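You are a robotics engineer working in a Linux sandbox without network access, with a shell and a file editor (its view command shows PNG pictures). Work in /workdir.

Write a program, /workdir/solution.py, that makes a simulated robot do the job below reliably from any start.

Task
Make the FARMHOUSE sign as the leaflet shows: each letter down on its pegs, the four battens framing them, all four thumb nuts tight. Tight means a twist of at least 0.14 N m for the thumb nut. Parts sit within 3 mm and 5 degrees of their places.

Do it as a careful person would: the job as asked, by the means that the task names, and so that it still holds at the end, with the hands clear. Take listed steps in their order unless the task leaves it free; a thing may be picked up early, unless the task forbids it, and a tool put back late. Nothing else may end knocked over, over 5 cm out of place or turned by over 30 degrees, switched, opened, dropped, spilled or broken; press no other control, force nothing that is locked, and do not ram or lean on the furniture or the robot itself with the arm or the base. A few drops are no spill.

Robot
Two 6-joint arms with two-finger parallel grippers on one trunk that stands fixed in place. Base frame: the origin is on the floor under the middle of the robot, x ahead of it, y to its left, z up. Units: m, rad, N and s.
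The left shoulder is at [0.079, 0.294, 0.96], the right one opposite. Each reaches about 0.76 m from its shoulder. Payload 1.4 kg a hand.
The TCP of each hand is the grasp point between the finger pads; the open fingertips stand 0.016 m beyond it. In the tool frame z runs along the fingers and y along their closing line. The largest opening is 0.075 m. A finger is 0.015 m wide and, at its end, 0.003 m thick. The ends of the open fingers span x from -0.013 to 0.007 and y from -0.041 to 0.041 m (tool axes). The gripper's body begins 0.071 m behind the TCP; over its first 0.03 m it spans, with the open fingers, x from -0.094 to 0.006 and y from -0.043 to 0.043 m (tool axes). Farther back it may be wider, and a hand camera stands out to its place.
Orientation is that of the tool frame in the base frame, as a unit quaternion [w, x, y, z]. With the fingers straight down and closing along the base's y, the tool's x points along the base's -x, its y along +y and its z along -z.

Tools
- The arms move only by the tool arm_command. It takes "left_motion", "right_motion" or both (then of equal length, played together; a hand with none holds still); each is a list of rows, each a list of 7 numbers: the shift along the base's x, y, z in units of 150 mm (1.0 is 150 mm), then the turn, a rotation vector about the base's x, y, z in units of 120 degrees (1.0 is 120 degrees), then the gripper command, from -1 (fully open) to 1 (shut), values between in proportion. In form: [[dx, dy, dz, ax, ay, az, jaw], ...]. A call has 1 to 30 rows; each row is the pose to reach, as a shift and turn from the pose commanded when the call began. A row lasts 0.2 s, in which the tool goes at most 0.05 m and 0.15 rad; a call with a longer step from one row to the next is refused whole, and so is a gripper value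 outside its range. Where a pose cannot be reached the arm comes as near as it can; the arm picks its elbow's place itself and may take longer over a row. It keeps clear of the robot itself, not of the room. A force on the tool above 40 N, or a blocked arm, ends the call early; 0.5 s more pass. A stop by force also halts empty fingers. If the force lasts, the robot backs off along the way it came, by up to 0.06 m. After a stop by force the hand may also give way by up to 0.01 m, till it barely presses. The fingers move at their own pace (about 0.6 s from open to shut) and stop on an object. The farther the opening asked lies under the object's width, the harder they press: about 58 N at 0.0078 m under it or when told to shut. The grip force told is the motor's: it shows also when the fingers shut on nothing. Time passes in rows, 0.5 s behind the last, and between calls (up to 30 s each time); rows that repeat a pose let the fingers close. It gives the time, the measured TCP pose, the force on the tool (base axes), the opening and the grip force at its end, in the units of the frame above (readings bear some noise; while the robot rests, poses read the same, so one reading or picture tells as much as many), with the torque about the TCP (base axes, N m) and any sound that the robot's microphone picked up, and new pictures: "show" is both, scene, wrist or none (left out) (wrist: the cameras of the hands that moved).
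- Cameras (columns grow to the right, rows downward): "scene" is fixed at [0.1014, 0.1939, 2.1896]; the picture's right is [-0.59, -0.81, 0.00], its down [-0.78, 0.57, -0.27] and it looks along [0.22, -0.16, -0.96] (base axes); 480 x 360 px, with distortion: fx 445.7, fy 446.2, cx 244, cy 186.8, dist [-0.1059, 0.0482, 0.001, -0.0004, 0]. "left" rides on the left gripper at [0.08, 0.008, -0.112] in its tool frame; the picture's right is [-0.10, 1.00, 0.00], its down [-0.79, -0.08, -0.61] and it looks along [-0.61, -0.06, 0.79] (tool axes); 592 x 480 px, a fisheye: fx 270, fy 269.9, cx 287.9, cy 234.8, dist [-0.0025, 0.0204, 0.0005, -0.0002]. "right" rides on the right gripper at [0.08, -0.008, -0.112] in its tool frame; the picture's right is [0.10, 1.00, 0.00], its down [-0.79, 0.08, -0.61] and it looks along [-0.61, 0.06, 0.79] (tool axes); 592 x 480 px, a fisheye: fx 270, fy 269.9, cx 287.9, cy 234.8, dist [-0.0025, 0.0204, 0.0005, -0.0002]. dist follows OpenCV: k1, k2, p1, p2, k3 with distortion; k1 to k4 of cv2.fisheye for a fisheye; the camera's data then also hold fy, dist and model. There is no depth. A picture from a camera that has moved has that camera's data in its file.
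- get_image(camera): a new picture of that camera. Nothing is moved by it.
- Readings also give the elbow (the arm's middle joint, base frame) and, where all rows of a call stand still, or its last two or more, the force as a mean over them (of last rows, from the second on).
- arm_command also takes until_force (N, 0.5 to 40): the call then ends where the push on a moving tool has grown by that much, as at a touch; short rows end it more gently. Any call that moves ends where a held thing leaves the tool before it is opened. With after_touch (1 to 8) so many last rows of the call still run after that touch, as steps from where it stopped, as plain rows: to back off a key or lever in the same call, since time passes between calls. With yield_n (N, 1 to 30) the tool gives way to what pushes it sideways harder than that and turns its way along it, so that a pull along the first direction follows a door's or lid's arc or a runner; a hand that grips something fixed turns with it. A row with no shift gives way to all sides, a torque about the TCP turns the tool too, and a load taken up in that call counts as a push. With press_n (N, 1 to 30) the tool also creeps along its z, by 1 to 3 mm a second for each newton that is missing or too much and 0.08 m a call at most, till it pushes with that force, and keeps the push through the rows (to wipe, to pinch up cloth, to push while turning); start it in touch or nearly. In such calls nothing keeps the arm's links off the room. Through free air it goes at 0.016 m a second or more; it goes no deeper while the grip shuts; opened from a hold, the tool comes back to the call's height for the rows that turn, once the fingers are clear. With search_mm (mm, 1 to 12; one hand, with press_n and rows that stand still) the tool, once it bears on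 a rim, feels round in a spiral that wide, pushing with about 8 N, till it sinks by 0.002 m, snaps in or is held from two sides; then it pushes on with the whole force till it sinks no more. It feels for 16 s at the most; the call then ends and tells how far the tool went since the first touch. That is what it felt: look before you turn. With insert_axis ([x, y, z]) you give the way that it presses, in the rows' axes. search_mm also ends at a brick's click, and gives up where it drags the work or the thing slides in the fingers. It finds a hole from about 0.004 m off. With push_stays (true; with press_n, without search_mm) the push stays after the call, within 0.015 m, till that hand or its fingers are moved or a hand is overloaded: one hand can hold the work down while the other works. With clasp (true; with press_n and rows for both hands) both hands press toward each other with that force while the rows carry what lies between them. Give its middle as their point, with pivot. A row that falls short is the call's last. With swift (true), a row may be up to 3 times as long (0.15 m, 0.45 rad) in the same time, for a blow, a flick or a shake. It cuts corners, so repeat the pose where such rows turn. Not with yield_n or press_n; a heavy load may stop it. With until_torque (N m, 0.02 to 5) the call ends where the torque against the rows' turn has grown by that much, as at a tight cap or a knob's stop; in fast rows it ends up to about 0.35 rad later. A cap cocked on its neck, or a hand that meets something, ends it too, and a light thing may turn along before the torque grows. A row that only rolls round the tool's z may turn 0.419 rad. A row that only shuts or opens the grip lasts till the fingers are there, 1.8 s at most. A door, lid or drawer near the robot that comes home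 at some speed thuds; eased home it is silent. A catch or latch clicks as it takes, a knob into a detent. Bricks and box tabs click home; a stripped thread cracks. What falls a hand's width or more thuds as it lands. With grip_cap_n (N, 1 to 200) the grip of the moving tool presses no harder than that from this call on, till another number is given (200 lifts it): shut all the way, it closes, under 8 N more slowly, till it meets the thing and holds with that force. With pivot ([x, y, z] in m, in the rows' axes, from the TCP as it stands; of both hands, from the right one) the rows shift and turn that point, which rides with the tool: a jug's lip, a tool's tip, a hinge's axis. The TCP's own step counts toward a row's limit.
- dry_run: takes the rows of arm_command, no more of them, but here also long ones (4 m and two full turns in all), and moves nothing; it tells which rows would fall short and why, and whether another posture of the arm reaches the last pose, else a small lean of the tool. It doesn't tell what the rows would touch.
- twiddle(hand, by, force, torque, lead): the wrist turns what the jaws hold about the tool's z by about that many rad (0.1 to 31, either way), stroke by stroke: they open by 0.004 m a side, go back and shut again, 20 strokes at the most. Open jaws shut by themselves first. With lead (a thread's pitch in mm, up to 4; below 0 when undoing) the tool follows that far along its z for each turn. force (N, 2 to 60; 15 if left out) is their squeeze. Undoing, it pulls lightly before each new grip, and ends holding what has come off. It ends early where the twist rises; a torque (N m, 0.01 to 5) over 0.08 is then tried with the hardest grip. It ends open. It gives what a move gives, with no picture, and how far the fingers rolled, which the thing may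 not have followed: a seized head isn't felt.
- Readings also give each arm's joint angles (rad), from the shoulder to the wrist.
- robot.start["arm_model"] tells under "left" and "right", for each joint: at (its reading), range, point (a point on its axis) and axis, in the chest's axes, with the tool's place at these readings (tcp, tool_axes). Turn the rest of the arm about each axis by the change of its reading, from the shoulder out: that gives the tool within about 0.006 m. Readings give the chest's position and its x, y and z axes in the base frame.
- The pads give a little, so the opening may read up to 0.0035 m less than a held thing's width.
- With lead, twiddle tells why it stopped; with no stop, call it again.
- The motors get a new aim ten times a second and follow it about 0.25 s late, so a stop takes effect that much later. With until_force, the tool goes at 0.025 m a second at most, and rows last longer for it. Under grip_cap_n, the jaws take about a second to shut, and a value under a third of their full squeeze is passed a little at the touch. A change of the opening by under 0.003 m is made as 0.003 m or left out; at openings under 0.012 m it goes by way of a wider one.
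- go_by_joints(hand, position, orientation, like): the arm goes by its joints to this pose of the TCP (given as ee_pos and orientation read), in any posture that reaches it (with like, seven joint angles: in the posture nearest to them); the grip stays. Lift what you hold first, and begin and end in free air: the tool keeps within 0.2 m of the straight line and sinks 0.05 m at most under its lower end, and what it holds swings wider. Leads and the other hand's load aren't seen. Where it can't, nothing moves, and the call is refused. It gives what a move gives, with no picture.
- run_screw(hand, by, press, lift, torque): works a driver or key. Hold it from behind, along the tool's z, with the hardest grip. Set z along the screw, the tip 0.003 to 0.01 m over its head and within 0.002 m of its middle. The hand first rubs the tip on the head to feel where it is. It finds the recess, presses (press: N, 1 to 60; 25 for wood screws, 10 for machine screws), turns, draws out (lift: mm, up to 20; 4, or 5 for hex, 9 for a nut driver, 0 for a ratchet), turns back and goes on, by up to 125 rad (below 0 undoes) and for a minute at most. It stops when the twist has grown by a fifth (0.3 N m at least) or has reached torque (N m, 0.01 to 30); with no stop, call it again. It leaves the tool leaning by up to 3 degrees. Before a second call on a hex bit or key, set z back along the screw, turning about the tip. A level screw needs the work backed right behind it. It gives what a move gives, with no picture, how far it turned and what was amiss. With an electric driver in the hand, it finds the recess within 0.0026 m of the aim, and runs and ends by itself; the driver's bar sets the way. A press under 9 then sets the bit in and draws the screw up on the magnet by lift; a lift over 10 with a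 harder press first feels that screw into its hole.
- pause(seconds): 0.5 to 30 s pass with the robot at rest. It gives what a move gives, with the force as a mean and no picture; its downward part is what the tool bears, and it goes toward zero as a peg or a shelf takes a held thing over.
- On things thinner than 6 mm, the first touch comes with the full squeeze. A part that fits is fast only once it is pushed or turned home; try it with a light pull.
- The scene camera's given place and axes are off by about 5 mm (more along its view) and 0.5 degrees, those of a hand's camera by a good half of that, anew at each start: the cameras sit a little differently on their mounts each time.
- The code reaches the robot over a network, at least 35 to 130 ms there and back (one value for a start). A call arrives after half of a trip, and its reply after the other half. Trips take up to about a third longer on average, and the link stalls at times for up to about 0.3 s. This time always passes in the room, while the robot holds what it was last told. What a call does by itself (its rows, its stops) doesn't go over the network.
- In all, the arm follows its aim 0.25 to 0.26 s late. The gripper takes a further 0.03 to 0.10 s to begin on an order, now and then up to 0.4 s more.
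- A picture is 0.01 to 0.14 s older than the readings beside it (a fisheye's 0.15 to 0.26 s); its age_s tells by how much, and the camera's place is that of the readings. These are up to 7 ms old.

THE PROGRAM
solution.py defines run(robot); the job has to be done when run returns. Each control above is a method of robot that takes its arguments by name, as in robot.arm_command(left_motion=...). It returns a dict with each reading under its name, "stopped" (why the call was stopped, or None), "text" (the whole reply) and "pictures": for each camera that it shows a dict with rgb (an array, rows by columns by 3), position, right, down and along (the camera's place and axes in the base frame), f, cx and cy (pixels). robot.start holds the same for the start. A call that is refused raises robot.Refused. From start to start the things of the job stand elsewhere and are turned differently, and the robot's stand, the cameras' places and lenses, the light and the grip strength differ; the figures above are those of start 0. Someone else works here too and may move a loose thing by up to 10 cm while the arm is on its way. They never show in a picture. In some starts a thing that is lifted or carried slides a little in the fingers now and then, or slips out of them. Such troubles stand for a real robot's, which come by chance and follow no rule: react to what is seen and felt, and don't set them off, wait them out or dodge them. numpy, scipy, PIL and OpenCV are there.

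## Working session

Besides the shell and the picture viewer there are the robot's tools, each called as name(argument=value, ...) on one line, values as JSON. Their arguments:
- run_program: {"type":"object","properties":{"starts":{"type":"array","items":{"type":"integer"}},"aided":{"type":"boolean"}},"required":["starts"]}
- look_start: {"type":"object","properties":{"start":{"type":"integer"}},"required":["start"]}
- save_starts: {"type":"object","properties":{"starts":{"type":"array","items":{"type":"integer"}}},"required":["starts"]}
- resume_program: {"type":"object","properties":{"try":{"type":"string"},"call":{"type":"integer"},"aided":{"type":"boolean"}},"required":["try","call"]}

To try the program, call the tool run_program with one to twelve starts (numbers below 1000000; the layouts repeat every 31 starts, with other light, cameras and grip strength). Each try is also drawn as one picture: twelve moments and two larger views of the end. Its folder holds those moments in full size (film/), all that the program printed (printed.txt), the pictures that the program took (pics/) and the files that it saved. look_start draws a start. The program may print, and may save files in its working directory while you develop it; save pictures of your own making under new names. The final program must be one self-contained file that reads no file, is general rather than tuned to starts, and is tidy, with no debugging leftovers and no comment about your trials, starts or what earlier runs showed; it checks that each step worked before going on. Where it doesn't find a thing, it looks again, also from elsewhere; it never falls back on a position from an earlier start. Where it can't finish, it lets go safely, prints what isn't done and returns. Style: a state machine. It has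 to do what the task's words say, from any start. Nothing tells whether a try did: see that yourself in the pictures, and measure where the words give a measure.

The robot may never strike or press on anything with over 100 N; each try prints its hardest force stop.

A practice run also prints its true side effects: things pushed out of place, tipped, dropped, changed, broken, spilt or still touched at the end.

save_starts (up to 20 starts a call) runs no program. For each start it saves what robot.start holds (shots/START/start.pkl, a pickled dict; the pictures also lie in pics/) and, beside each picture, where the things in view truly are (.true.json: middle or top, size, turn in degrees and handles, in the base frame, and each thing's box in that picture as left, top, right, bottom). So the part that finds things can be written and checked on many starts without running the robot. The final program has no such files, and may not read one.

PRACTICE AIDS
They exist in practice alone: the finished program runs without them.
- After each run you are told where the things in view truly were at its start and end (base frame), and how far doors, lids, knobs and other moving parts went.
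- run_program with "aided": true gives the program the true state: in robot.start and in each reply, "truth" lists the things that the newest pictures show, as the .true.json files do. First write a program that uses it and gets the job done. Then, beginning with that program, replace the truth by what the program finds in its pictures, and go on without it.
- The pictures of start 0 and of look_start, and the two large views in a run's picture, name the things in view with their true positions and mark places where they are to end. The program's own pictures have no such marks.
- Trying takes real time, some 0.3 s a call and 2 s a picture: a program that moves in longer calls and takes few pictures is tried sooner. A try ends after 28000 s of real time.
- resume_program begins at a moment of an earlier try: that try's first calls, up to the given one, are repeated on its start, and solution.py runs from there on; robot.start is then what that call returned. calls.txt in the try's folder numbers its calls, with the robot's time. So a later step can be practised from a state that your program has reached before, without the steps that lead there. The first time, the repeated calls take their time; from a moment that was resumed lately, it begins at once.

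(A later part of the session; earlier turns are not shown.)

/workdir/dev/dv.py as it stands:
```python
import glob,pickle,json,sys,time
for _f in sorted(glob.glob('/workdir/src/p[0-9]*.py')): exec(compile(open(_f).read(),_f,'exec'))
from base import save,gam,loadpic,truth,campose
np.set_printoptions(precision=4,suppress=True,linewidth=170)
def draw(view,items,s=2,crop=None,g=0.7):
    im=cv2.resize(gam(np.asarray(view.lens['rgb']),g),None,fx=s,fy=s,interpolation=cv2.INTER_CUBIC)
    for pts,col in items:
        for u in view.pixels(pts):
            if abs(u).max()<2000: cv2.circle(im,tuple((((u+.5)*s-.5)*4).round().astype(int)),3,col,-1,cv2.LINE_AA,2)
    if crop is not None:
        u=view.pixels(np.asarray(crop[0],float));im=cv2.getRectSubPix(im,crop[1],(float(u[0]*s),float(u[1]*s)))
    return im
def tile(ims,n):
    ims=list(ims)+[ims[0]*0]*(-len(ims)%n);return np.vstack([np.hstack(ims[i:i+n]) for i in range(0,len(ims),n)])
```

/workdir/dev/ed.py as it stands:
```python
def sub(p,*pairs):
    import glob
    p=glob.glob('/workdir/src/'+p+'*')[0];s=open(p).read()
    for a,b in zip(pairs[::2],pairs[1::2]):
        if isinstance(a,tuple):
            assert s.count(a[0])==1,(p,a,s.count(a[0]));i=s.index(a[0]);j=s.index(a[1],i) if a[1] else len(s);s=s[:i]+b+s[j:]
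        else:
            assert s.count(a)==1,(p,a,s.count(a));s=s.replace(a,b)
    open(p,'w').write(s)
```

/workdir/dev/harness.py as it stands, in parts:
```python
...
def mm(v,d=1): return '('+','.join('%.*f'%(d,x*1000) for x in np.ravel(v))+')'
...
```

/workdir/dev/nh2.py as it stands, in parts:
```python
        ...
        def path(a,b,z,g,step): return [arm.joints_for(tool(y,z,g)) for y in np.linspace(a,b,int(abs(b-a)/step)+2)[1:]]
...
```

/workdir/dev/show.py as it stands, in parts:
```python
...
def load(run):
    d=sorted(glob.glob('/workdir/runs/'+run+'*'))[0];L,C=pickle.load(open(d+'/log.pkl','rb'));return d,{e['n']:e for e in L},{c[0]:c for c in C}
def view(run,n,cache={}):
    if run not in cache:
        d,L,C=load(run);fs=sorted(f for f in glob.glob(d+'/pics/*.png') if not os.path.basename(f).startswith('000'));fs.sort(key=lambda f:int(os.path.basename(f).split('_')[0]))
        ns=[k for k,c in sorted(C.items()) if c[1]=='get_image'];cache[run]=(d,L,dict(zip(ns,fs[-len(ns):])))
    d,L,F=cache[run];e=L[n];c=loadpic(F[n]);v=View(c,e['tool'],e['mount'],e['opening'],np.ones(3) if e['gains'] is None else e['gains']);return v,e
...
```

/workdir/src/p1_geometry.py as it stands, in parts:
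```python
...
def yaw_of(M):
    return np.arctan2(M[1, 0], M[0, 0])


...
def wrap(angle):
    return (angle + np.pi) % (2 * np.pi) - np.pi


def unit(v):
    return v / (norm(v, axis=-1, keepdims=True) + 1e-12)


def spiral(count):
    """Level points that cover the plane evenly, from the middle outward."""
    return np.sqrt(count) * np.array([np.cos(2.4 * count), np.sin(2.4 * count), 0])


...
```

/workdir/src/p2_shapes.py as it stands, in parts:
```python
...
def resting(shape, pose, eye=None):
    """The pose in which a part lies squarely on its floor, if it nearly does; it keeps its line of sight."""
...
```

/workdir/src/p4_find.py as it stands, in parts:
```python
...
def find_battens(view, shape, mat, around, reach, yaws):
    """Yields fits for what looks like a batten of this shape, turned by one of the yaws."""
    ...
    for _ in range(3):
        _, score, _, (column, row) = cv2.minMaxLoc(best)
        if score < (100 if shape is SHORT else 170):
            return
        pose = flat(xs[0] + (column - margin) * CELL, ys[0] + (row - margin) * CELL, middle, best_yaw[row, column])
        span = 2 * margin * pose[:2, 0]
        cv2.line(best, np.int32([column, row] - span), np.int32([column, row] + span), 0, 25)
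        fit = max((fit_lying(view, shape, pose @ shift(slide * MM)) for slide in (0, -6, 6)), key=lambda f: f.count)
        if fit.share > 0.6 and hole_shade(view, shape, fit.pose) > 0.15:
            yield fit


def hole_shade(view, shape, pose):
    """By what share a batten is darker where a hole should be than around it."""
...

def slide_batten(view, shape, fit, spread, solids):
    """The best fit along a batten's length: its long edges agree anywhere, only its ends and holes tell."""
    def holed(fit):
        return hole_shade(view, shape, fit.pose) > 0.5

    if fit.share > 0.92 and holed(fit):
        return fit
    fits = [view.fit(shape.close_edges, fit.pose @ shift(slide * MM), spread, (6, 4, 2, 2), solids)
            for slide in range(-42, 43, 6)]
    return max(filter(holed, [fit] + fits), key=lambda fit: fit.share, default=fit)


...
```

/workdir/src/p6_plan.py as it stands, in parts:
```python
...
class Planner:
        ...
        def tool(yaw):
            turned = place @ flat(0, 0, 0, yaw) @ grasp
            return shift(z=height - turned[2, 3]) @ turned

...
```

```bash
cd /workdir/dev; cat > x30.py <<'E'
from ed import sub
sub('p4',
'''        if fit.share > 0.6 and hole_shade(view, shape, fit.pose) > 0.15:
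            yield fit
''','''        if shape is LONG and fit.share > 0.4:
            fit = slide_batten(view, shape, view.fit(shape.close_edges, fit.pose, LYING, (3, 2, 2)), LYING, (), 0.3)
        if fit.share > 0.6 and hole_shade(view, shape, fit.pose) > (0.3 if shape is LONG else 0.15):
            yield fit
''',
'def slide_batten(view, shape, fit, spread, solids):','def slide_batten(view, shape, fit, spread, solids, shade=0.5):',
'hole_shade(view, shape, fit.pose) > 0.5','hole_shade(view, shape, fit.pose) > shade')
E
cat > fb2.py <<'E'
from show import *
import dv
from multiprocessing import Pool
def one(run):
    d,L,C=load(run);out=[];truth=[]
    spots=[0.045*unit(spiral(k))[:2]+(s*x,y) for k in range(1) for s in(1,-1) for x,y in SURVEY]
    for n,e in L.items():
        if e['state']=='approach' and any(f[0]=='long batten' and f[2] is not None for f in e['fits']):
            P=[f[2] for f in e['fits'] if f[0]=='long batten'][0]
            if not any(abs(P[1,3]-t[1,3])<.014 for t in truth) and len(truth)<2: truth.append(P)
    first=min(n for n,e in L.items() if e['state']=='approach')
    for n,e in L.items():
        if n<first and e['state']=='survey':
            v,_=view(run,n);sight=v.tool[:3,:3]@np.array([-np.sin(20*DEG),0,np.cos(20*DEG)]);spot=v.eye+sight*(MAT_Z-v.eye[2])/sight[2]
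            spot=np.r_[min(spots,key=lambda s:norm(s-spot[:2])),MAT_Z];t=time.time()
            for f in find_battens(v,LONG,MAT_Z,spot,.35,np.arange(-21,21.1,1.5)*DEG):
                out.append((n,e['tied'],f.share,f.count,f.merit,resting(LONG,f.pose,v.eye),hole_shade(v,LONG,f.pose)))
    return run,truth,out
if __name__=='__main__':
    runs=[os.path.basename(d) for r in sys.argv[1:] for d in sorted(glob.glob('/workdir/runs/%s*'%r))]
    for run,truth,out in Pool(2).map(one,runs):
        print(run[-7:],'T',*[mm(t[:2,3],0) for t in truth],'::',*['%s%s y%.1f %.2f/%d h%.1f%s|'%('' if o[1] else '-',mm(o[5][:2,3],0),wrap(2*yaw_of(o[5]))/2/DEG,o[2],o[3],o[6],'' if o[2]>.75 else 'X') for o in sorted(out,key=lambda o:o[5][1,3])])
E
time python3 fb2.py 032; python3 x30.py; time python3 fb2.py 032
```

```text
start32 T (-9,107) (12,159) :: -(-9,103) y-0.1 0.95/259 h0.9| (-8,106) y0.1 0.95/246 h0.8| (-10,107) y0.1 0.98/176 h0.8| (-9,107) y-0.2 1.00/361 h0.7| -(4,152) y-0.4 0.99/342 h0.8|
start39 T (-10,107) (10,154) :: -(-12,101) y-0.1 0.92/253 h1.0| -(-12,104) y0.0 0.99/236 h1.0| (-8,106) y-0.0 0.98/255 h0.6| (-9,106) y-0.3 1.00/373 h0.8| (-9,107) y0.1 0.94/166 h0.8| -(14,154) y0.4 0.98/369 h0.9|
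start40 T (-6,125) :: -(4,155) y-0.6 0.73/257 h0.7X| (9,159) y-0.4 0.72/465 h0.7X| -(85,198) y-0.3 0.72/397 h0.7X| (95,200) y-1.1 0.66/429 h0.2X|
start44 T (10,159) :: (10,158) y-0.4 0.73/465 h0.7X| -(-29,194) y-1.5 0.72/314 h0.6X| (-29,205) y-0.3 0.69/406 h0.6X|
start65 T (-76,159) :: -(-78,153) y-0.0 1.00/407 h0.9| -(-77,155) y0.7 0.99/440 h1.0| (-77,157) y0.5 0.97/463 h0.8| (-75,158) y0.6 0.99/438 h0.2| (-74,158) y0.4 0.73/314 h0.6X| (-74,158) y0.2 0.89/568 h0.8| -(73,216) y-0.2 0.97/542 h0.8| -(76,216) y-0.5 0.92/599 h0.7| (91,218) y-0.8 0.77/501 h0.3| (90,220) y-0.6 0.96/558 h0.6|
start67 T (-9,113) (12,160) :: -(-7,103) y0.3 0.91/236 h1.0| (-9,107) y0.1 0.99/390 h0.9| (-11,107) y-0.1 1.00/356 h0.7| -(14,153) y0.4 0.98/384 h1.0| (15,158) y0.3 0.96/624 h0.3|
start71 T (12,159) :: -(11,154) y-0.3 0.90/298 h0.7| (8,158) y-0.5 0.72/464 h0.9X| -(86,200) y-0.2 0.74/411 h0.8X| (95,200) y-1.2 0.69/444 h0.4X|
start74 T (-10,107) (10,158) :: -(-8,105) y0.0 0.94/238 h1.0| (-4,107) y0.3 0.84/435 h0.9| -(15,154) y0.2 0.99/381 h0.9| (12,158) y0.2 0.99/626 h0.8|
start75 T (10,157) :: (5,157) y-1.2 0.88/567 h0.8| (10,160) y-0.1 0.85/554 h0.7| -(-31,196) y-1.4 0.72/330 h0.8X| (-28,204) y-0.1 0.76/466 h0.7|
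start79 T (-10,109) (8,158) :: -(-11,104) y0.4 0.97/251 h0.9| -(-16,104) y-0.1 0.94/264 h0.9| (-11,107) y-0.2 0.99/370 h0.8| -(-7,107) y0.1 0.96/391 h0.9| (-7,107) y0.2 0.98/600 h0.8| (-11,107) y-0.2 0.98/637 h1.0| -(-20,116) y-0.3 0.91/338 h0.7| -(3,152) y-0.2 1.00/347 h0.9| -(6,158) y0.0 0.99/531 h0.9| (11,158) y-0.2 0.95/611 h0.9|
start82 T (-11,112) (8,165) :: -(-10,104) y0.0 0.91/243 h0.9| (-9,106) y0.1 0.96/574 h0.9| (-10,107) y-0.2 1.00/369 h0.8| -(10,154) y0.4 0.97/376 h1.0| (16,157) y0.4 0.94/606 h0.3| (11,158) y0.0 0.95/289 h0.7|
start85 T (-14,101) (-70,124) :: (-70,117) y1.6 0.84/363 h0.9| -(-73,119) y1.5 0.75/257 h1.0| (-67,122) y1.6 0.88/573 h0.6|
start32 T (-9,107) (12,159) :: -(-8,103) y-0.2 0.95/224 h0.9| (-8,107) y0.8 0.97/205 h0.8| (-4,107) y-1.2 0.99/182 h0.7| (-9,107) y-0.0 0.98/165 h0.8| -(-1,152) y-0.7 0.97/210 h0.7|
start39 T (-10,107) (10,154) :: -(-7,101) y-0.2 0.95/222 h1.0| -(-20,104) y0.3 0.96/201 h1.0| (-8,107) y-0.7 0.97/177 h0.8| (-8,107) y0.0 0.99/165 h0.8| (-10,107) y1.1 0.97/206 h0.6| -(21,154) y0.2 0.98/221 h0.9|
start40 T (-6,125) :: -(8,155) y-1.4 0.99/217 h0.7| (7,159) y-1.3 0.99/287 h0.6| -(102,198) y-0.2 0.79/246 h0.6|
start44 T (10,159) :: (12,158) y0.3 1.00/422 h0.8| (3,159) y-0.0 0.99/280 h0.7| -(-37,202) y-1.2 0.95/248 h0.6| (-34,204) y-1.8 0.76/257 h0.5|
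start65 T (-76,159) :: -(-80,153) y-0.2 1.00/294 h0.9| -(-77,155) y1.2 0.98/303 h1.0| (-79,157) y-0.3 0.99/211 h0.8| (-73,158) y0.2 1.00/386 h0.6| (-81,159) y0.1 0.93/346 h0.9| -(84,215) y-0.4 1.00/294 h0.8| -(84,216) y-0.8 1.00/460 h0.7| (84,220) y-1.8 0.93/214 h0.6| (85,228) y-2.6 0.82/387 h0.3|
start67 T (-9,113) (12,160) :: -(-3,103) y0.2 0.91/193 h1.0| (-9,107) y0.3 0.99/160 h0.9| (-6,107) y0.0 1.00/401 h0.8| (-10,107) y-0.7 0.98/180 h0.7| (-7,127) y0.2 0.97/390 h0.7| -(20,153) y0.1 0.97/228 h1.0|
start71 T (12,159) :: -(4,152) y-0.8 0.98/214 h0.9| (6,159) y-0.8 0.98/286 h0.8| (133,199) y4.4 0.99/497 h0.4| -(101,200) y-0.6 0.79/244 h0.9|
start74 T (-10,107) (10,158) :: -(-14,104) y0.1 0.94/202 h1.0| (-5,107) y0.0 0.87/351 h0.9| -(23,154) y0.3 0.98/229 h0.9| (17,158) y0.2 1.00/426 h0.8|
start75 T (10,157) :: (14,158) y0.4 1.00/422 h0.8| (4,159) y0.0 0.99/284 h0.9| (-39,205) y-1.3 0.80/273 h0.7| -(-37,212) y-0.2 0.95/236 h0.7|
start79 T (-10,109) (8,158) :: -(-16,103) y1.0 0.95/206 h0.9| -(-18,104) y-0.2 0.96/224 h0.9| (-9,107) y-0.7 0.98/178 h0.8| -(-4,107) y0.0 0.87/321 h0.9| (-2,107) y0.3 0.98/398 h0.8| (-13,107) y-0.2 0.99/298 h0.9| -(-23,108) y0.3 1.00/266 h0.9| -(-3,152) y-0.5 0.98/209 h0.9| (-56,157) y-1.9 0.75/158 h0.5X| -(1,158) y0.1 0.99/367 h0.9| (6,158) y-0.3 0.99/280 h0.8|
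start82 T (-11,112) (8,165) :: -(-6,103) y-0.1 0.91/215 h0.9| (-9,107) y0.4 0.97/385 h0.9| (-7,107) y-0.9 0.98/182 h0.8| -(13,154) y0.5 0.98/226 h1.0| (17,157) y0.2 1.00/419 h0.7| (15,158) y0.5 0.98/218 h0.7|
start85 T (-14,101) (-70,124) :: (-67,100) y-4.6 0.81/203 h0.9| (-15,101) y1.1 0.98/412 h0.8| (-7,101) y1.4 0.97/392 h0.8| -(-57,117) y-0.9 0.76/220 h1.0| (-61,121) y1.1 0.96/451 h0.7| (-58,138) y1.5 0.93/249 h0.3|
real	0m35.387s
user	1m5.904s
sys	0m3.054s

real	0m42.141s
user	1m15.855s
sys	0m3.313s
```

```bash
cd /workdir; ls; ls old; wc -l src/*.py; cp -r src old/src_032x30; cat src/p1_geometry.py src/p5_robot.py
```

```text
dev
old
pics
runs
shots
solution.py
src
start0
v
src_015
src_021
src_022
src_027
src_028
src_029
src_030
src_031
src_a
   144 src/p1_geometry.py
   343 src/p2_shapes.py
   169 src/p3_view.py
   287 src/p4_find.py
   347 src/p5_robot.py
   582 src/p6_plan.py
   192 src/p7_cell.py
   592 src/p8_job.py
  2656 total
"""Builds the FARMHOUSE sign: nine letters, two short battens, two long battens, four thumb nuts.

Every part is found in the hand cameras' pictures, measured again in the fingers and steered onto
its pegs or studs against the board as the same picture shows it. Lengths are in metres and angles
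in radians; the shapes of the parts are written in millimetres.
"""
import cv2
import numpy as np
from numpy.linalg import norm

MM = 0.001
DEG = np.pi / 180
UP = np.array([0.0, 0.0, 1.0])
SIDES = ("left", "right")


# ---------------------------------------------------------------- rigid motions

def turn(vector):
    return cv2.Rodrigues(np.asarray(vector, float))[0]


def turn_vector(R):
    w = np.array([R[2, 1] - R[1, 2], R[0, 2] - R[2, 0], R[1, 0] - R[0, 1]]) / 2
    sine, cosine = norm(w), (np.trace(R) - 1) / 2
    if cosine < -0.99:
        return cv2.Rodrigues(R)[0].ravel()
    return w * (np.arctan2(sine, cosine) / sine if sine > 1e-12 else 1.0)


def frame(R=None, at=None):
    M = np.eye(4)
    if R is not None:
        M[:3, :3] = R
    if at is not None:
        M[:3, 3] = at
    return M


def shift(x=0.0, y=0.0, z=0.0):
    return frame(at=(x, y, z))


def flat(x, y, z, yaw):
    return frame(turn(UP * yaw), (x, y, z))


def small(d):
    """The motion for six numbers: a shift and a turn vector."""
    return frame(turn(d[3:6]), d[:3])


def six(M):
    return np.r_[M[:3, 3], turn_vector(M[:3, :3])]


def inverse(M):
    return frame(M[:3, :3].T, -M[:3, :3].T @ M[:3, 3])


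def apply(M, points):
    return np.asarray(points) @ M[:3, :3].T + M[:3, 3]


def between(A, B, share):
    R = turn(share * turn_vector(B[:3, :3] @ A[:3, :3].T)) @ A[:3, :3]
    return frame(R, A[:3, 3] + share * (B[:3, 3] - A[:3, 3]))


def yaw_of(M):
    return np.arctan2(M[1, 0], M[0, 0])


def tilt_of(M):
    return np.arccos(np.clip(M[2, 2], -1, 1))


def wrap(angle):
    return (angle + np.pi) % (2 * np.pi) - np.pi


def unit(v):
    return v / (norm(v, axis=-1, keepdims=True) + 1e-12)


def spiral(count):
    """Level points that cover the plane evenly, from the middle outward."""
    return np.sqrt(count) * np.array([np.cos(2.4 * count), np.sin(2.4 * count), 0])


def quaternion(R):
    v = turn_vector(R)
    return [float(a) for a in np.r_[np.cos(norm(v) / 2), unit(v) * np.sin(norm(v) / 2)]]


# ---------------------------------------------------------------- the arm's links

DOWN = np.diag([-1.0, 1.0, -1.0])
JOINT_AXES = np.array([[0, 0, 1], [0, 1, 0], [0, 1, 0], [0, 1, 0], [1, 0, 0], [0, 0, 1]], float)
JOINT_POINTS = np.array([[60, 0, 0], [80, 0, 0], [80, 0, 264], [325, 0, 324], [325, 0, 250], [325, 0, 250]]) * MM
TOOL_AT_ZERO = frame(DOWN, np.array([281, 0, 83.7]) * MM)
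SHOULDER = {"left": np.array([0, 0.3, 0.96]), "right": np.array([0, -0.3, 0.96])}
UPPER_ARM, FOREARM, WRIST = 0.264, np.hypot(0.245, 0.06), 0.074
ELBOW_STRAIGHT = -np.arctan2(0.245, 0.06)
JOINT_LOW = np.array([-1.9, -1.0, ELBOW_STRAIGHT + 0.3, -177.5 * DEG, -87.5 * DEG, -117.5 * DEG])
JOINT_HIGH = np.array([1.9, 1.9, 1.3, -2.5 * DEG, 87.5 * DEG, 117.5 * DEG])


def forward(side, q, with_jacobian=False):
    M = frame(at=SHOULDER[side])
    axes, points = [], []
    for axis, point, angle in zip(JOINT_AXES, JOINT_POINTS, q):
        axes.append(M[:3, :3] @ axis)
        points.append(apply(M, point))
        R = turn(axis * angle)
        M = M @ frame(R, point - R @ point)
    M = M @ TOOL_AT_ZERO
    if not with_jacobian:
        return M
    return M, np.vstack([np.cross(axes, M[:3, 3] - np.array(points)).T, np.transpose(axes)])


def backward(side, M):
    """The joint angles of a tool pose, elbow up; beyond its reach the arm is taken as stretched."""
    R = M[:3, :3] @ DOWN
    wrist = M[:3, 3] - SHOULDER[side] + R @ (JOINT_POINTS[5] - TOOL_AT_ZERO[:3, 3]) - JOINT_POINTS[0]
    swing = np.arctan2(wrist[1], wrist[0])
    Q = turn(-swing * UP) @ R
    pitch = np.arctan2(Q[0, 2], Q[2, 2])
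    x = np.hypot(wrist[0], wrist[1]) - 0.02 + WRIST * np.sin(pitch)
    z = wrist[2] + WRIST * np.cos(pitch)
    a, b = UPPER_ARM, FOREARM
    d = np.clip(np.hypot(x, z), 0.05, a + b - 1e-9)
    shoulder = np.arctan2(x, z) - np.arccos((a * a + d * d - b * b) / (2 * a * d))
    elbow = np.pi - np.arccos((a * a + b * b - d * d) / (2 * a * b)) + ELBOW_STRAIGHT
    return np.array([swing, shoulder, elbow, pitch - shoulder - elbow,
                     -np.arcsin(np.clip(Q[1, 2], -1, 1)), np.arctan2(Q[1, 0], Q[1, 1])])


def pointing(yaw, pitch=0.0, lean=0.0):
    """Fingers down, the camera looking toward yaw; pitch lifts the fingers that way, lean sideways."""
    return turn(UP * yaw) @ turn([0, -pitch, 0]) @ turn([lean, 0, 0]) @ DOWN


# ---------------------------------------------------------------- where the arms truly are

PLAY = np.array([6, 29, 15, 21, 18, 14]) * 1e-3
SAG = np.array([0, 5, 3, -1, 0, 0]) * 1e-3
BACKLASH = np.array([3.2, 2, 0.5, 3, 3.4, 3.2]) * 1e-3
FLEX = np.array([0, 45, 0, 94, 88, 0]) * 1e-3
STIFFNESS = np.array([80, 80, 80, 10, 10, 10.0])
MODEL_DOUBT = np.diag(np.square([0.8 * MM] * 3 + [0.003] * 3))
FULL_OPENING = 0.075


class Calibration:
    """A Kalman filter over the board's pose and, for each arm, the errors of its readings.

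    An arm has six numbers each for joint offsets, the tool's seat, backlash and flex.
    """

    def __init__(self):
        arm = np.r_[np.zeros(12), BACKLASH, FLEX]
        doubt = np.r_[[0.02] * 3, [0.06] * 3, [1.5 * MM] * 3, [0.006] * 3, [0.001] * 6, [0.02] * 6]
        self.state = np.r_[0.45, 0, 0.748, -np.pi / 2, arm, arm]
        self.covariance = np.diag(np.square(np.r_[0.2, 0.2, 0.01, 0.3, doubt, doubt]))

    @staticmethod
    def place(side):
        start = 4 + 24 * SIDES.index(side)
        return slice(start, start + 24)

    @property
    def board(self):
        return flat(*self.state[:4])

    @staticmethod
    def weight_levers(side, q):
        M, J = forward(side, q, True)
        centre = M[:3, :3] @ [-0.044, 0, -0.1]
        return -(J[:3] + np.cross(J[3:].T, centre).T)[2]

    def terms(self, side):
        return self.state[self.place(side)].reshape(4, 6)

    def true_joints(self, side, q, way):
        offsets, _, backlash, flex = self.terms(side)
        return q + offsets - backlash * way + flex * self.weight_levers(side, q + offsets)

    def read_joints(self, side, q, way):
        offsets, _, backlash, flex = self.terms(side)
        return q - offsets + backlash * way - flex * self.weight_levers(side, q)

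    def predict(self, side, q, way):
        """The tool's pose, and how its pose against the board changes with the state."""
        true = self.true_joints(side, q, way)
        M, J = forward(side, true, True)
        M = M @ small(self.terms(side)[1])
        to_tool = np.kron(np.eye(2), M[:3, :3].T)
        J = to_tool @ J
        H = np.zeros((6, len(self.state)))
        H[:3, :3] = -M[:3, :3].T
        H[:, 3] = -to_tool @ np.r_[np.cross(UP, M[:3, 3] - self.state[:3]), UP]
        H[:, self.place(side)] = np.c_[J, np.eye(6), -J * way, J * self.weight_levers(side, true)]
        return M, H

    def doubt(self, side, q, way):
        H = self.predict(side, q, way)[1]
        return H @ self.covariance @ H.T + MODEL_DOUBT

    def loosen_board(self, amount):
        self.covariance[[0, 1, 3], [0, 1, 3]] += np.square([amount, amount, amount / 0.3])

    def update(self, side, q, way, on_board, information):
        """Takes in the tool's pose as it was seen in the board's frame."""
        noise = np.linalg.inv(information + np.eye(6)) + MODEL_DOUBT
        before = self.state.copy()
        for _ in range(3):
            M, H = self.predict(side, q, way)
            surprise = six(inverse(M) @ self.board @ on_board) + H @ (self.state - before)
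            gain = self.covariance @ H.T @ np.linalg.inv(H @ self.covariance @ H.T + noise)
            self.state = before + gain @ surprise
        self.covariance -= gain @ H @ self.covariance
        self.covariance = (self.covariance + self.covariance.T) / 2
        drifting = np.arange(6) + self.place(side).start
        self.covariance[drifting, drifting] += 0.0002 ** 2
        self.loosen_board(0.05 * MM)


class Arm:
    """One arm. Friction holds each joint back by its play, so commands lead the joint by as much."""

    def __init__(self, side, calibration, reply):
        self.side, self.calibration = side, calibration
        self.outward = -1 if side == "left" else 1
        self.mount, self.gains = None, None
        self.play = {1: PLAY - SAG, -1: PLAY + SAG}
        self.read(reply)
        self.command = self.q.copy()
        self.jaw = -1.0
        self.in_step = False
        self.refused = []

    def read(self, reply):
        q = np.array(reply[self.side + "_joint angles"])[[0, 1, 3, 4, 5, 6]] - np.array([0, 0, 1, 1, 1, 0]) * np.pi / 2
        self.q = q * ([-1, 1, 1, 1, 1, 1] if self.side == "left" else [1, 1, 1, 1, -1, -1])
        self.opening = reply[self.side + "_opening"]
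        self.twist = reply[self.side + "_moment"][2]

    @property
    def way(self):
        return np.tanh(2 * (self.command - self.q) / PLAY)

    @property
    def joints(self):
        return self.calibration.true_joints(self.side, self.q, self.way)

    @property
    def seat(self):
        return small(self.calibration.terms(self.side)[1])

    @property
    def tool(self):
        return self.tool_at(self.joints)

    def tool_at(self, joints):
        """The tool's pose in the board's frame."""
        return inverse(self.calibration.board) @ forward(self.side, joints) @ self.seat

    def joints_for(self, tool):
        return backward(self.side, self.calibration.board @ tool @ inverse(self.seat))

    def offset(self, point):
        """The level way from the arm's first axis to a point, in the board's frame."""
        return (point - apply(inverse(self.calibration.board), SHOULDER[self.side] + JOINT_POINTS[0])) * [1, 1, 0]

    def within_reach(self, tool):
        """The pose, drawn toward the shoulder as far as the elbow needs."""
        for _ in range(20):
            if self.joints_for(tool)[2] > JOINT_LOW[2] - 0.05:
                break
            tool = shift(*(-2 * MM * unit(self.offset(tool[:3, 3])))) @ tool
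        return tool

    def room(self, joints):
        """How far the joints keep from their ends, in radians."""
        q = joints - self.calibration.terms(self.side)[0]
        return min((q - JOINT_LOW - PLAY).min(), (JOINT_HIGH - PLAY - q).min())

    def plays(self, joints):
        """The leads that move the joints up and down; the shoulder's grow with the arm's reach."""
        load = np.array([1, 1 - 0.36 * joints[2], 1, 1, 1, 1])
        return self.play[1] * load, -self.play[-1] * load

    @property
    def slack(self):
        """The command under which the arm neither moves nor pushes."""
        return self.q + np.mean(self.plays(self.q), 0)

    def commands_for(self, path, push=None, bearing=None):
        """Commands that take the true joints along a path; push is a force to add at its end, bearing one all along."""
        aim, command, commands = self.joints, self.command.copy(), []
        travel = np.abs(path - aim).max(0)
        up, down = self.plays(aim)
        present = np.clip(self.command - self.q, 1.4 * down, 1.4 * up) * (travel < 0.02)
        resting = (travel <= 0.001) & ((np.arange(6) == 2) | (push is not None))
        command = np.where(resting, self.slack, command)
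        self.last_way = np.zeros(6)
        for joints in path:
            way = np.sign(joints - aim) * (np.abs(joints - aim) > 0.001)
            up, down = self.plays(joints)
            lead = np.where(way > 0, np.maximum(up, present), np.minimum(down, present))
            command = np.where(way != 0, self.calibration.read_joints(self.side, joints, way) + lead, command)
            aim = np.where(way != 0, joints, aim)
            self.last_way = np.where(way != 0, way, self.last_way)
            commands.append(command)
        if push is not None:
            commands += [command + share * self.strain(np.r_[push, 0, 0, 0]) for share in (0.33, 0.67, 1)]
        if bearing is not None:
            strain = self.strain(np.r_[bearing, 0, 0, 0])
            commands = [self.command + share * strain for share in (0.33, 0.67, 1, 1)] + list(commands + strain)
        return list(np.clip(commands, JOINT_LOW - [0, 0, 0.15, 0, 0, 0], JOINT_HIGH))

    def strain(self, wrench):
        """What a force and a torque at the tool, in the board's axes, add to the joints' commands."""
        return self.rates(self.tool[:3, 3]).T @ wrench / STIFFNESS

    def rates(self, point):
        """How a point that rides with the tool shifts and turns for each joint, in the board's axes."""
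        M, J = forward(self.side, self.joints, True)
        board = self.calibration.board
        lever = apply(board, point) - M[:3, 3]
        return np.kron(np.eye(2), board[:3, :3].T) @ np.r_[J[:3] + np.cross(J[3:].T, lever).T, J[3:]]

    def line(self, start, goal, step=0.012):
        """The true joint angles along a straight move of the tool."""
        size = max(norm(goal[:3, 3] - start[:3, 3]), 0.3 * norm(six(inverse(start) @ goal)[3:]))
        return [self.joints_for(between(start, goal, share)) for share in np.linspace(0, 1, int(size / step) + 2)[1:]]

    def learn_play(self, before):
        for way, lead in zip((1, -1), self.plays(self.q)):
            sure = (self.last_way == way) & (way * (self.q - before) > 0.004)
            ratio = np.clip((self.command - self.q) / lead, 0.4, 1.6)
            self.play[way] = np.where(sure, self.play[way] * (0.9 + 0.1 * ratio), self.play[way])


class Trouble(Exception):
    """A step did not work."""


class Body:
    """The robot: moves the arms along paths of true joint angles and takes pictures."""

    def __init__(self, robot):
        self.robot = robot
        self.calibration = Calibration()
        self.arms = {side: Arm(side, self.calibration, robot.start) for side in SIDES}

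    def read(self, reply):
        for arm in self.arms.values():
            arm.read(reply)
        return reply

    def take_command(self, arm):
        """Rows count from the commanded pose, which only a move by joints states outright."""
        M = forward(arm.side, np.clip(arm.q, JOINT_LOW, JOINT_HIGH))
        for rise in (0.01, 0.04):
            goal = shift(z=rise) @ M
            try:
                self.robot.go_by_joints(hand=arm.side, position=goal[:3, 3].tolist(), orientation=quaternion(goal[:3, :3]))
            except self.robot.Refused:
                continue
            arm.command, arm.in_step = backward(arm.side, goal), True
            break
        self.read(self.robot.pause(seconds=0.5))

    @staticmethod
    def rows(arm, commands, jaw):
        origin = forward(arm.side, arm.command)
        poses = [forward(arm.side, command) for command in commands]
        return [[*((M[:3, 3] - origin[:3, 3]) / 0.15).tolist(),
                 *(turn_vector(M[:3, :3] @ origin[:3, :3].T) / (120 * DEG)).tolist(), float(jaw)] for M in poses]

    def send(self, commands, **options):
        """Plays equally long lists of joint commands, by arm."""
        steps = {arm: [arm.command] for arm in commands}
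        for index in range(len(next(iter(commands.values())))):
            size = 0
            for arm, own in commands.items():
                A, B = forward(arm.side, steps[arm][-1]), forward(arm.side, own[index])
                size = max(size, norm(B[:3, 3] - A[:3, 3]) / 0.045, norm(six(inverse(A) @ B)[3:]) / 0.135)
            for arm, own in commands.items():
                steps[arm] += list(np.linspace(steps[arm][-1], own[index], int(size) + 2)[1:])
        for first in range(1, len(next(iter(steps.values()))), 22):
            batch = {arm: own[first:first + 22] for arm, own in steps.items()}
            self.play({arm: self.rows(arm, own, arm.jaw) for arm, own in batch.items()},
                      {arm: own[-1] for arm, own in batch.items()}, **options)

    def play(self, rows, ends, **options):
        """Plays rows, by arm, that end at the given joint commands. A stop resets the commands of both arms."""
        reply = self.read(self.robot.arm_command(**{arm.side + "_motion": own for arm, own in rows.items()}, **options))
        if reply["stopped"] or "short" in reply["text"]:
            for arm in self.arms.values():
                arm.command, arm.in_step = arm.q.copy(), False
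            raise Trouble("the move ended early: " + (reply["stopped"] or "out of reach"))
        for arm, end in ends.items():
            arm.command = end

    def follow(self, paths, push=None, bearing=None, free=True):
        """Takes arms along paths of true joint angles, together, and lets them come to rest."""
        for arm, path in paths.items():
            if path[-1][2] < ELBOW_STRAIGHT + 0.01:
                raise Trouble("the way is out of reach")
            if not arm.in_step:
                self.take_command(arm)
        before = {arm: arm.q for arm in paths}
        commands = {arm: arm.commands_for(path, push, bearing) for arm, path in paths.items()}
        length = max(map(len, commands.values())) + 2
        self.send({arm: own + own[-1:] * (length - len(own)) for arm, own in commands.items()})
        if free and push is None and bearing is None:
            for arm in paths:
                arm.learn_play(before[arm])

    def move(self, goals, step=0.012, **options):
        """Moves tools, by arm, straight to their poses."""
        starts = {arm: arm.tool for arm in goals}
        goals = {arm: arm.within_reach(goal) for arm, goal in goals.items()}
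        size = max(max(norm(goals[arm][:3, 3] - M[:3, 3]), 0.3 * norm(six(inverse(M) @ goals[arm])[3:]))
                   for arm, M in starts.items())
        shares = np.linspace(0, 1, int(size / step) + 2)[1:]
        self.follow({arm: [arm.joints_for(between(M, goals[arm], share)) for share in shares]
                     for arm, M in starts.items()}, **options)

    def settle(self, goals, tolerance):
        """Moves tools to their poses, again where the readings show them off."""
        for _ in range(3):
            self.move(goals, 0.007)
            goals = {arm: goal for arm, goal in goals.items() if norm(arm.tool[:3, 3] - goal[:3, 3]) > tolerance}
            if not goals:
                break

    def stir(self, arms, force, twist=0.0):
        """Lets tools that bear on something push once round sideways, and twist to and fro."""
        wrenches = [np.r_[force * np.cos(angle), force * np.sin(angle), 0, 0, 0, twist * np.sin(2 * angle + force)]
                    for angle in np.arange(0, 391, 30) * DEG] + [np.zeros(6)]
        self.send({arm: [arm.command + arm.strain(wrench) for wrench in wrenches] for arm in arms})

    def stroke(self, arm, path, opening, squeeze):
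        """Opens the fingers, swings along a path of true joint angles, grips and swings back."""
        commands = arm.commands_for(np.array(path + path[-2::-1]))
        out, back = commands[:len(path)], commands[len(path):]
        rows = (self.rows(arm, [arm.command] + out + out[-1:], 1 - 2 * opening / FULL_OPENING)
                + self.rows(arm, out[-1:] + back + back[-1:], 1.0))
        arm.jaw = 1.0
        self.play({arm: rows}, {arm: back[-1]}, swift=True, grip_cap_n=squeeze)

    def allows(self, arm, tool):
        """Whether the robot would go to a pose without meeting itself; notes a pose that it would not."""
        joints = arm.joints_for(tool)
        commands = np.linspace(arm.command, self.calibration.read_joints(arm.side, joints, 0), 6)[1:]
        reply = self.robot.dry_run(**{arm.side + "_motion": self.rows(arm, commands, arm.jaw)})
        short = "5" in reply.get(arm.side + " hand would fall short", "").split("(")[0]
        if short:
            arm.refused.append(joints)
        return not short

    def relax(self, arms):
        """Takes the push out of arms, so that they stay where they are when the fingers let go."""
        self.send({arm: [arm.slack] * 2 for arm in arms})

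    def jaws(self, openings, squeeze=200):
        for arm, opening in openings.items():
            arm.jaw = float(np.clip(1 - 2 * opening / FULL_OPENING, -1, 1))
        self.send({arm: [arm.command] * 3 for arm in openings}, grip_cap_n=squeeze)

    def look(self, arm):
        picture = self.robot.get_image(camera=arm.side)["pictures"][arm.side]
        if arm.mount is None:
            self.find_fingers(arm, picture)
        return View(picture, arm.tool, arm.mount, arm.opening, np.ones(3) if arm.gains is None else arm.gains)

    @staticmethod
    def find_fingers(arm, picture):
        """Takes the camera's place on the hand from the outline of the fingers."""
        mount = nominal_mount(arm.side)
        view = View(picture, np.eye(4), mount, arm.opening, np.ones(3))
        prior = np.diag(1 / np.square([5 * MM] * 3 + [1e-5] * 3))
        fit = view.align(finger_edges(arm.opening), inverse(mount), prior, (14, 8, 4, 2, 2))
        arm.mount = inverse(fit.pose) if fit.share > 0.6 else mount
```

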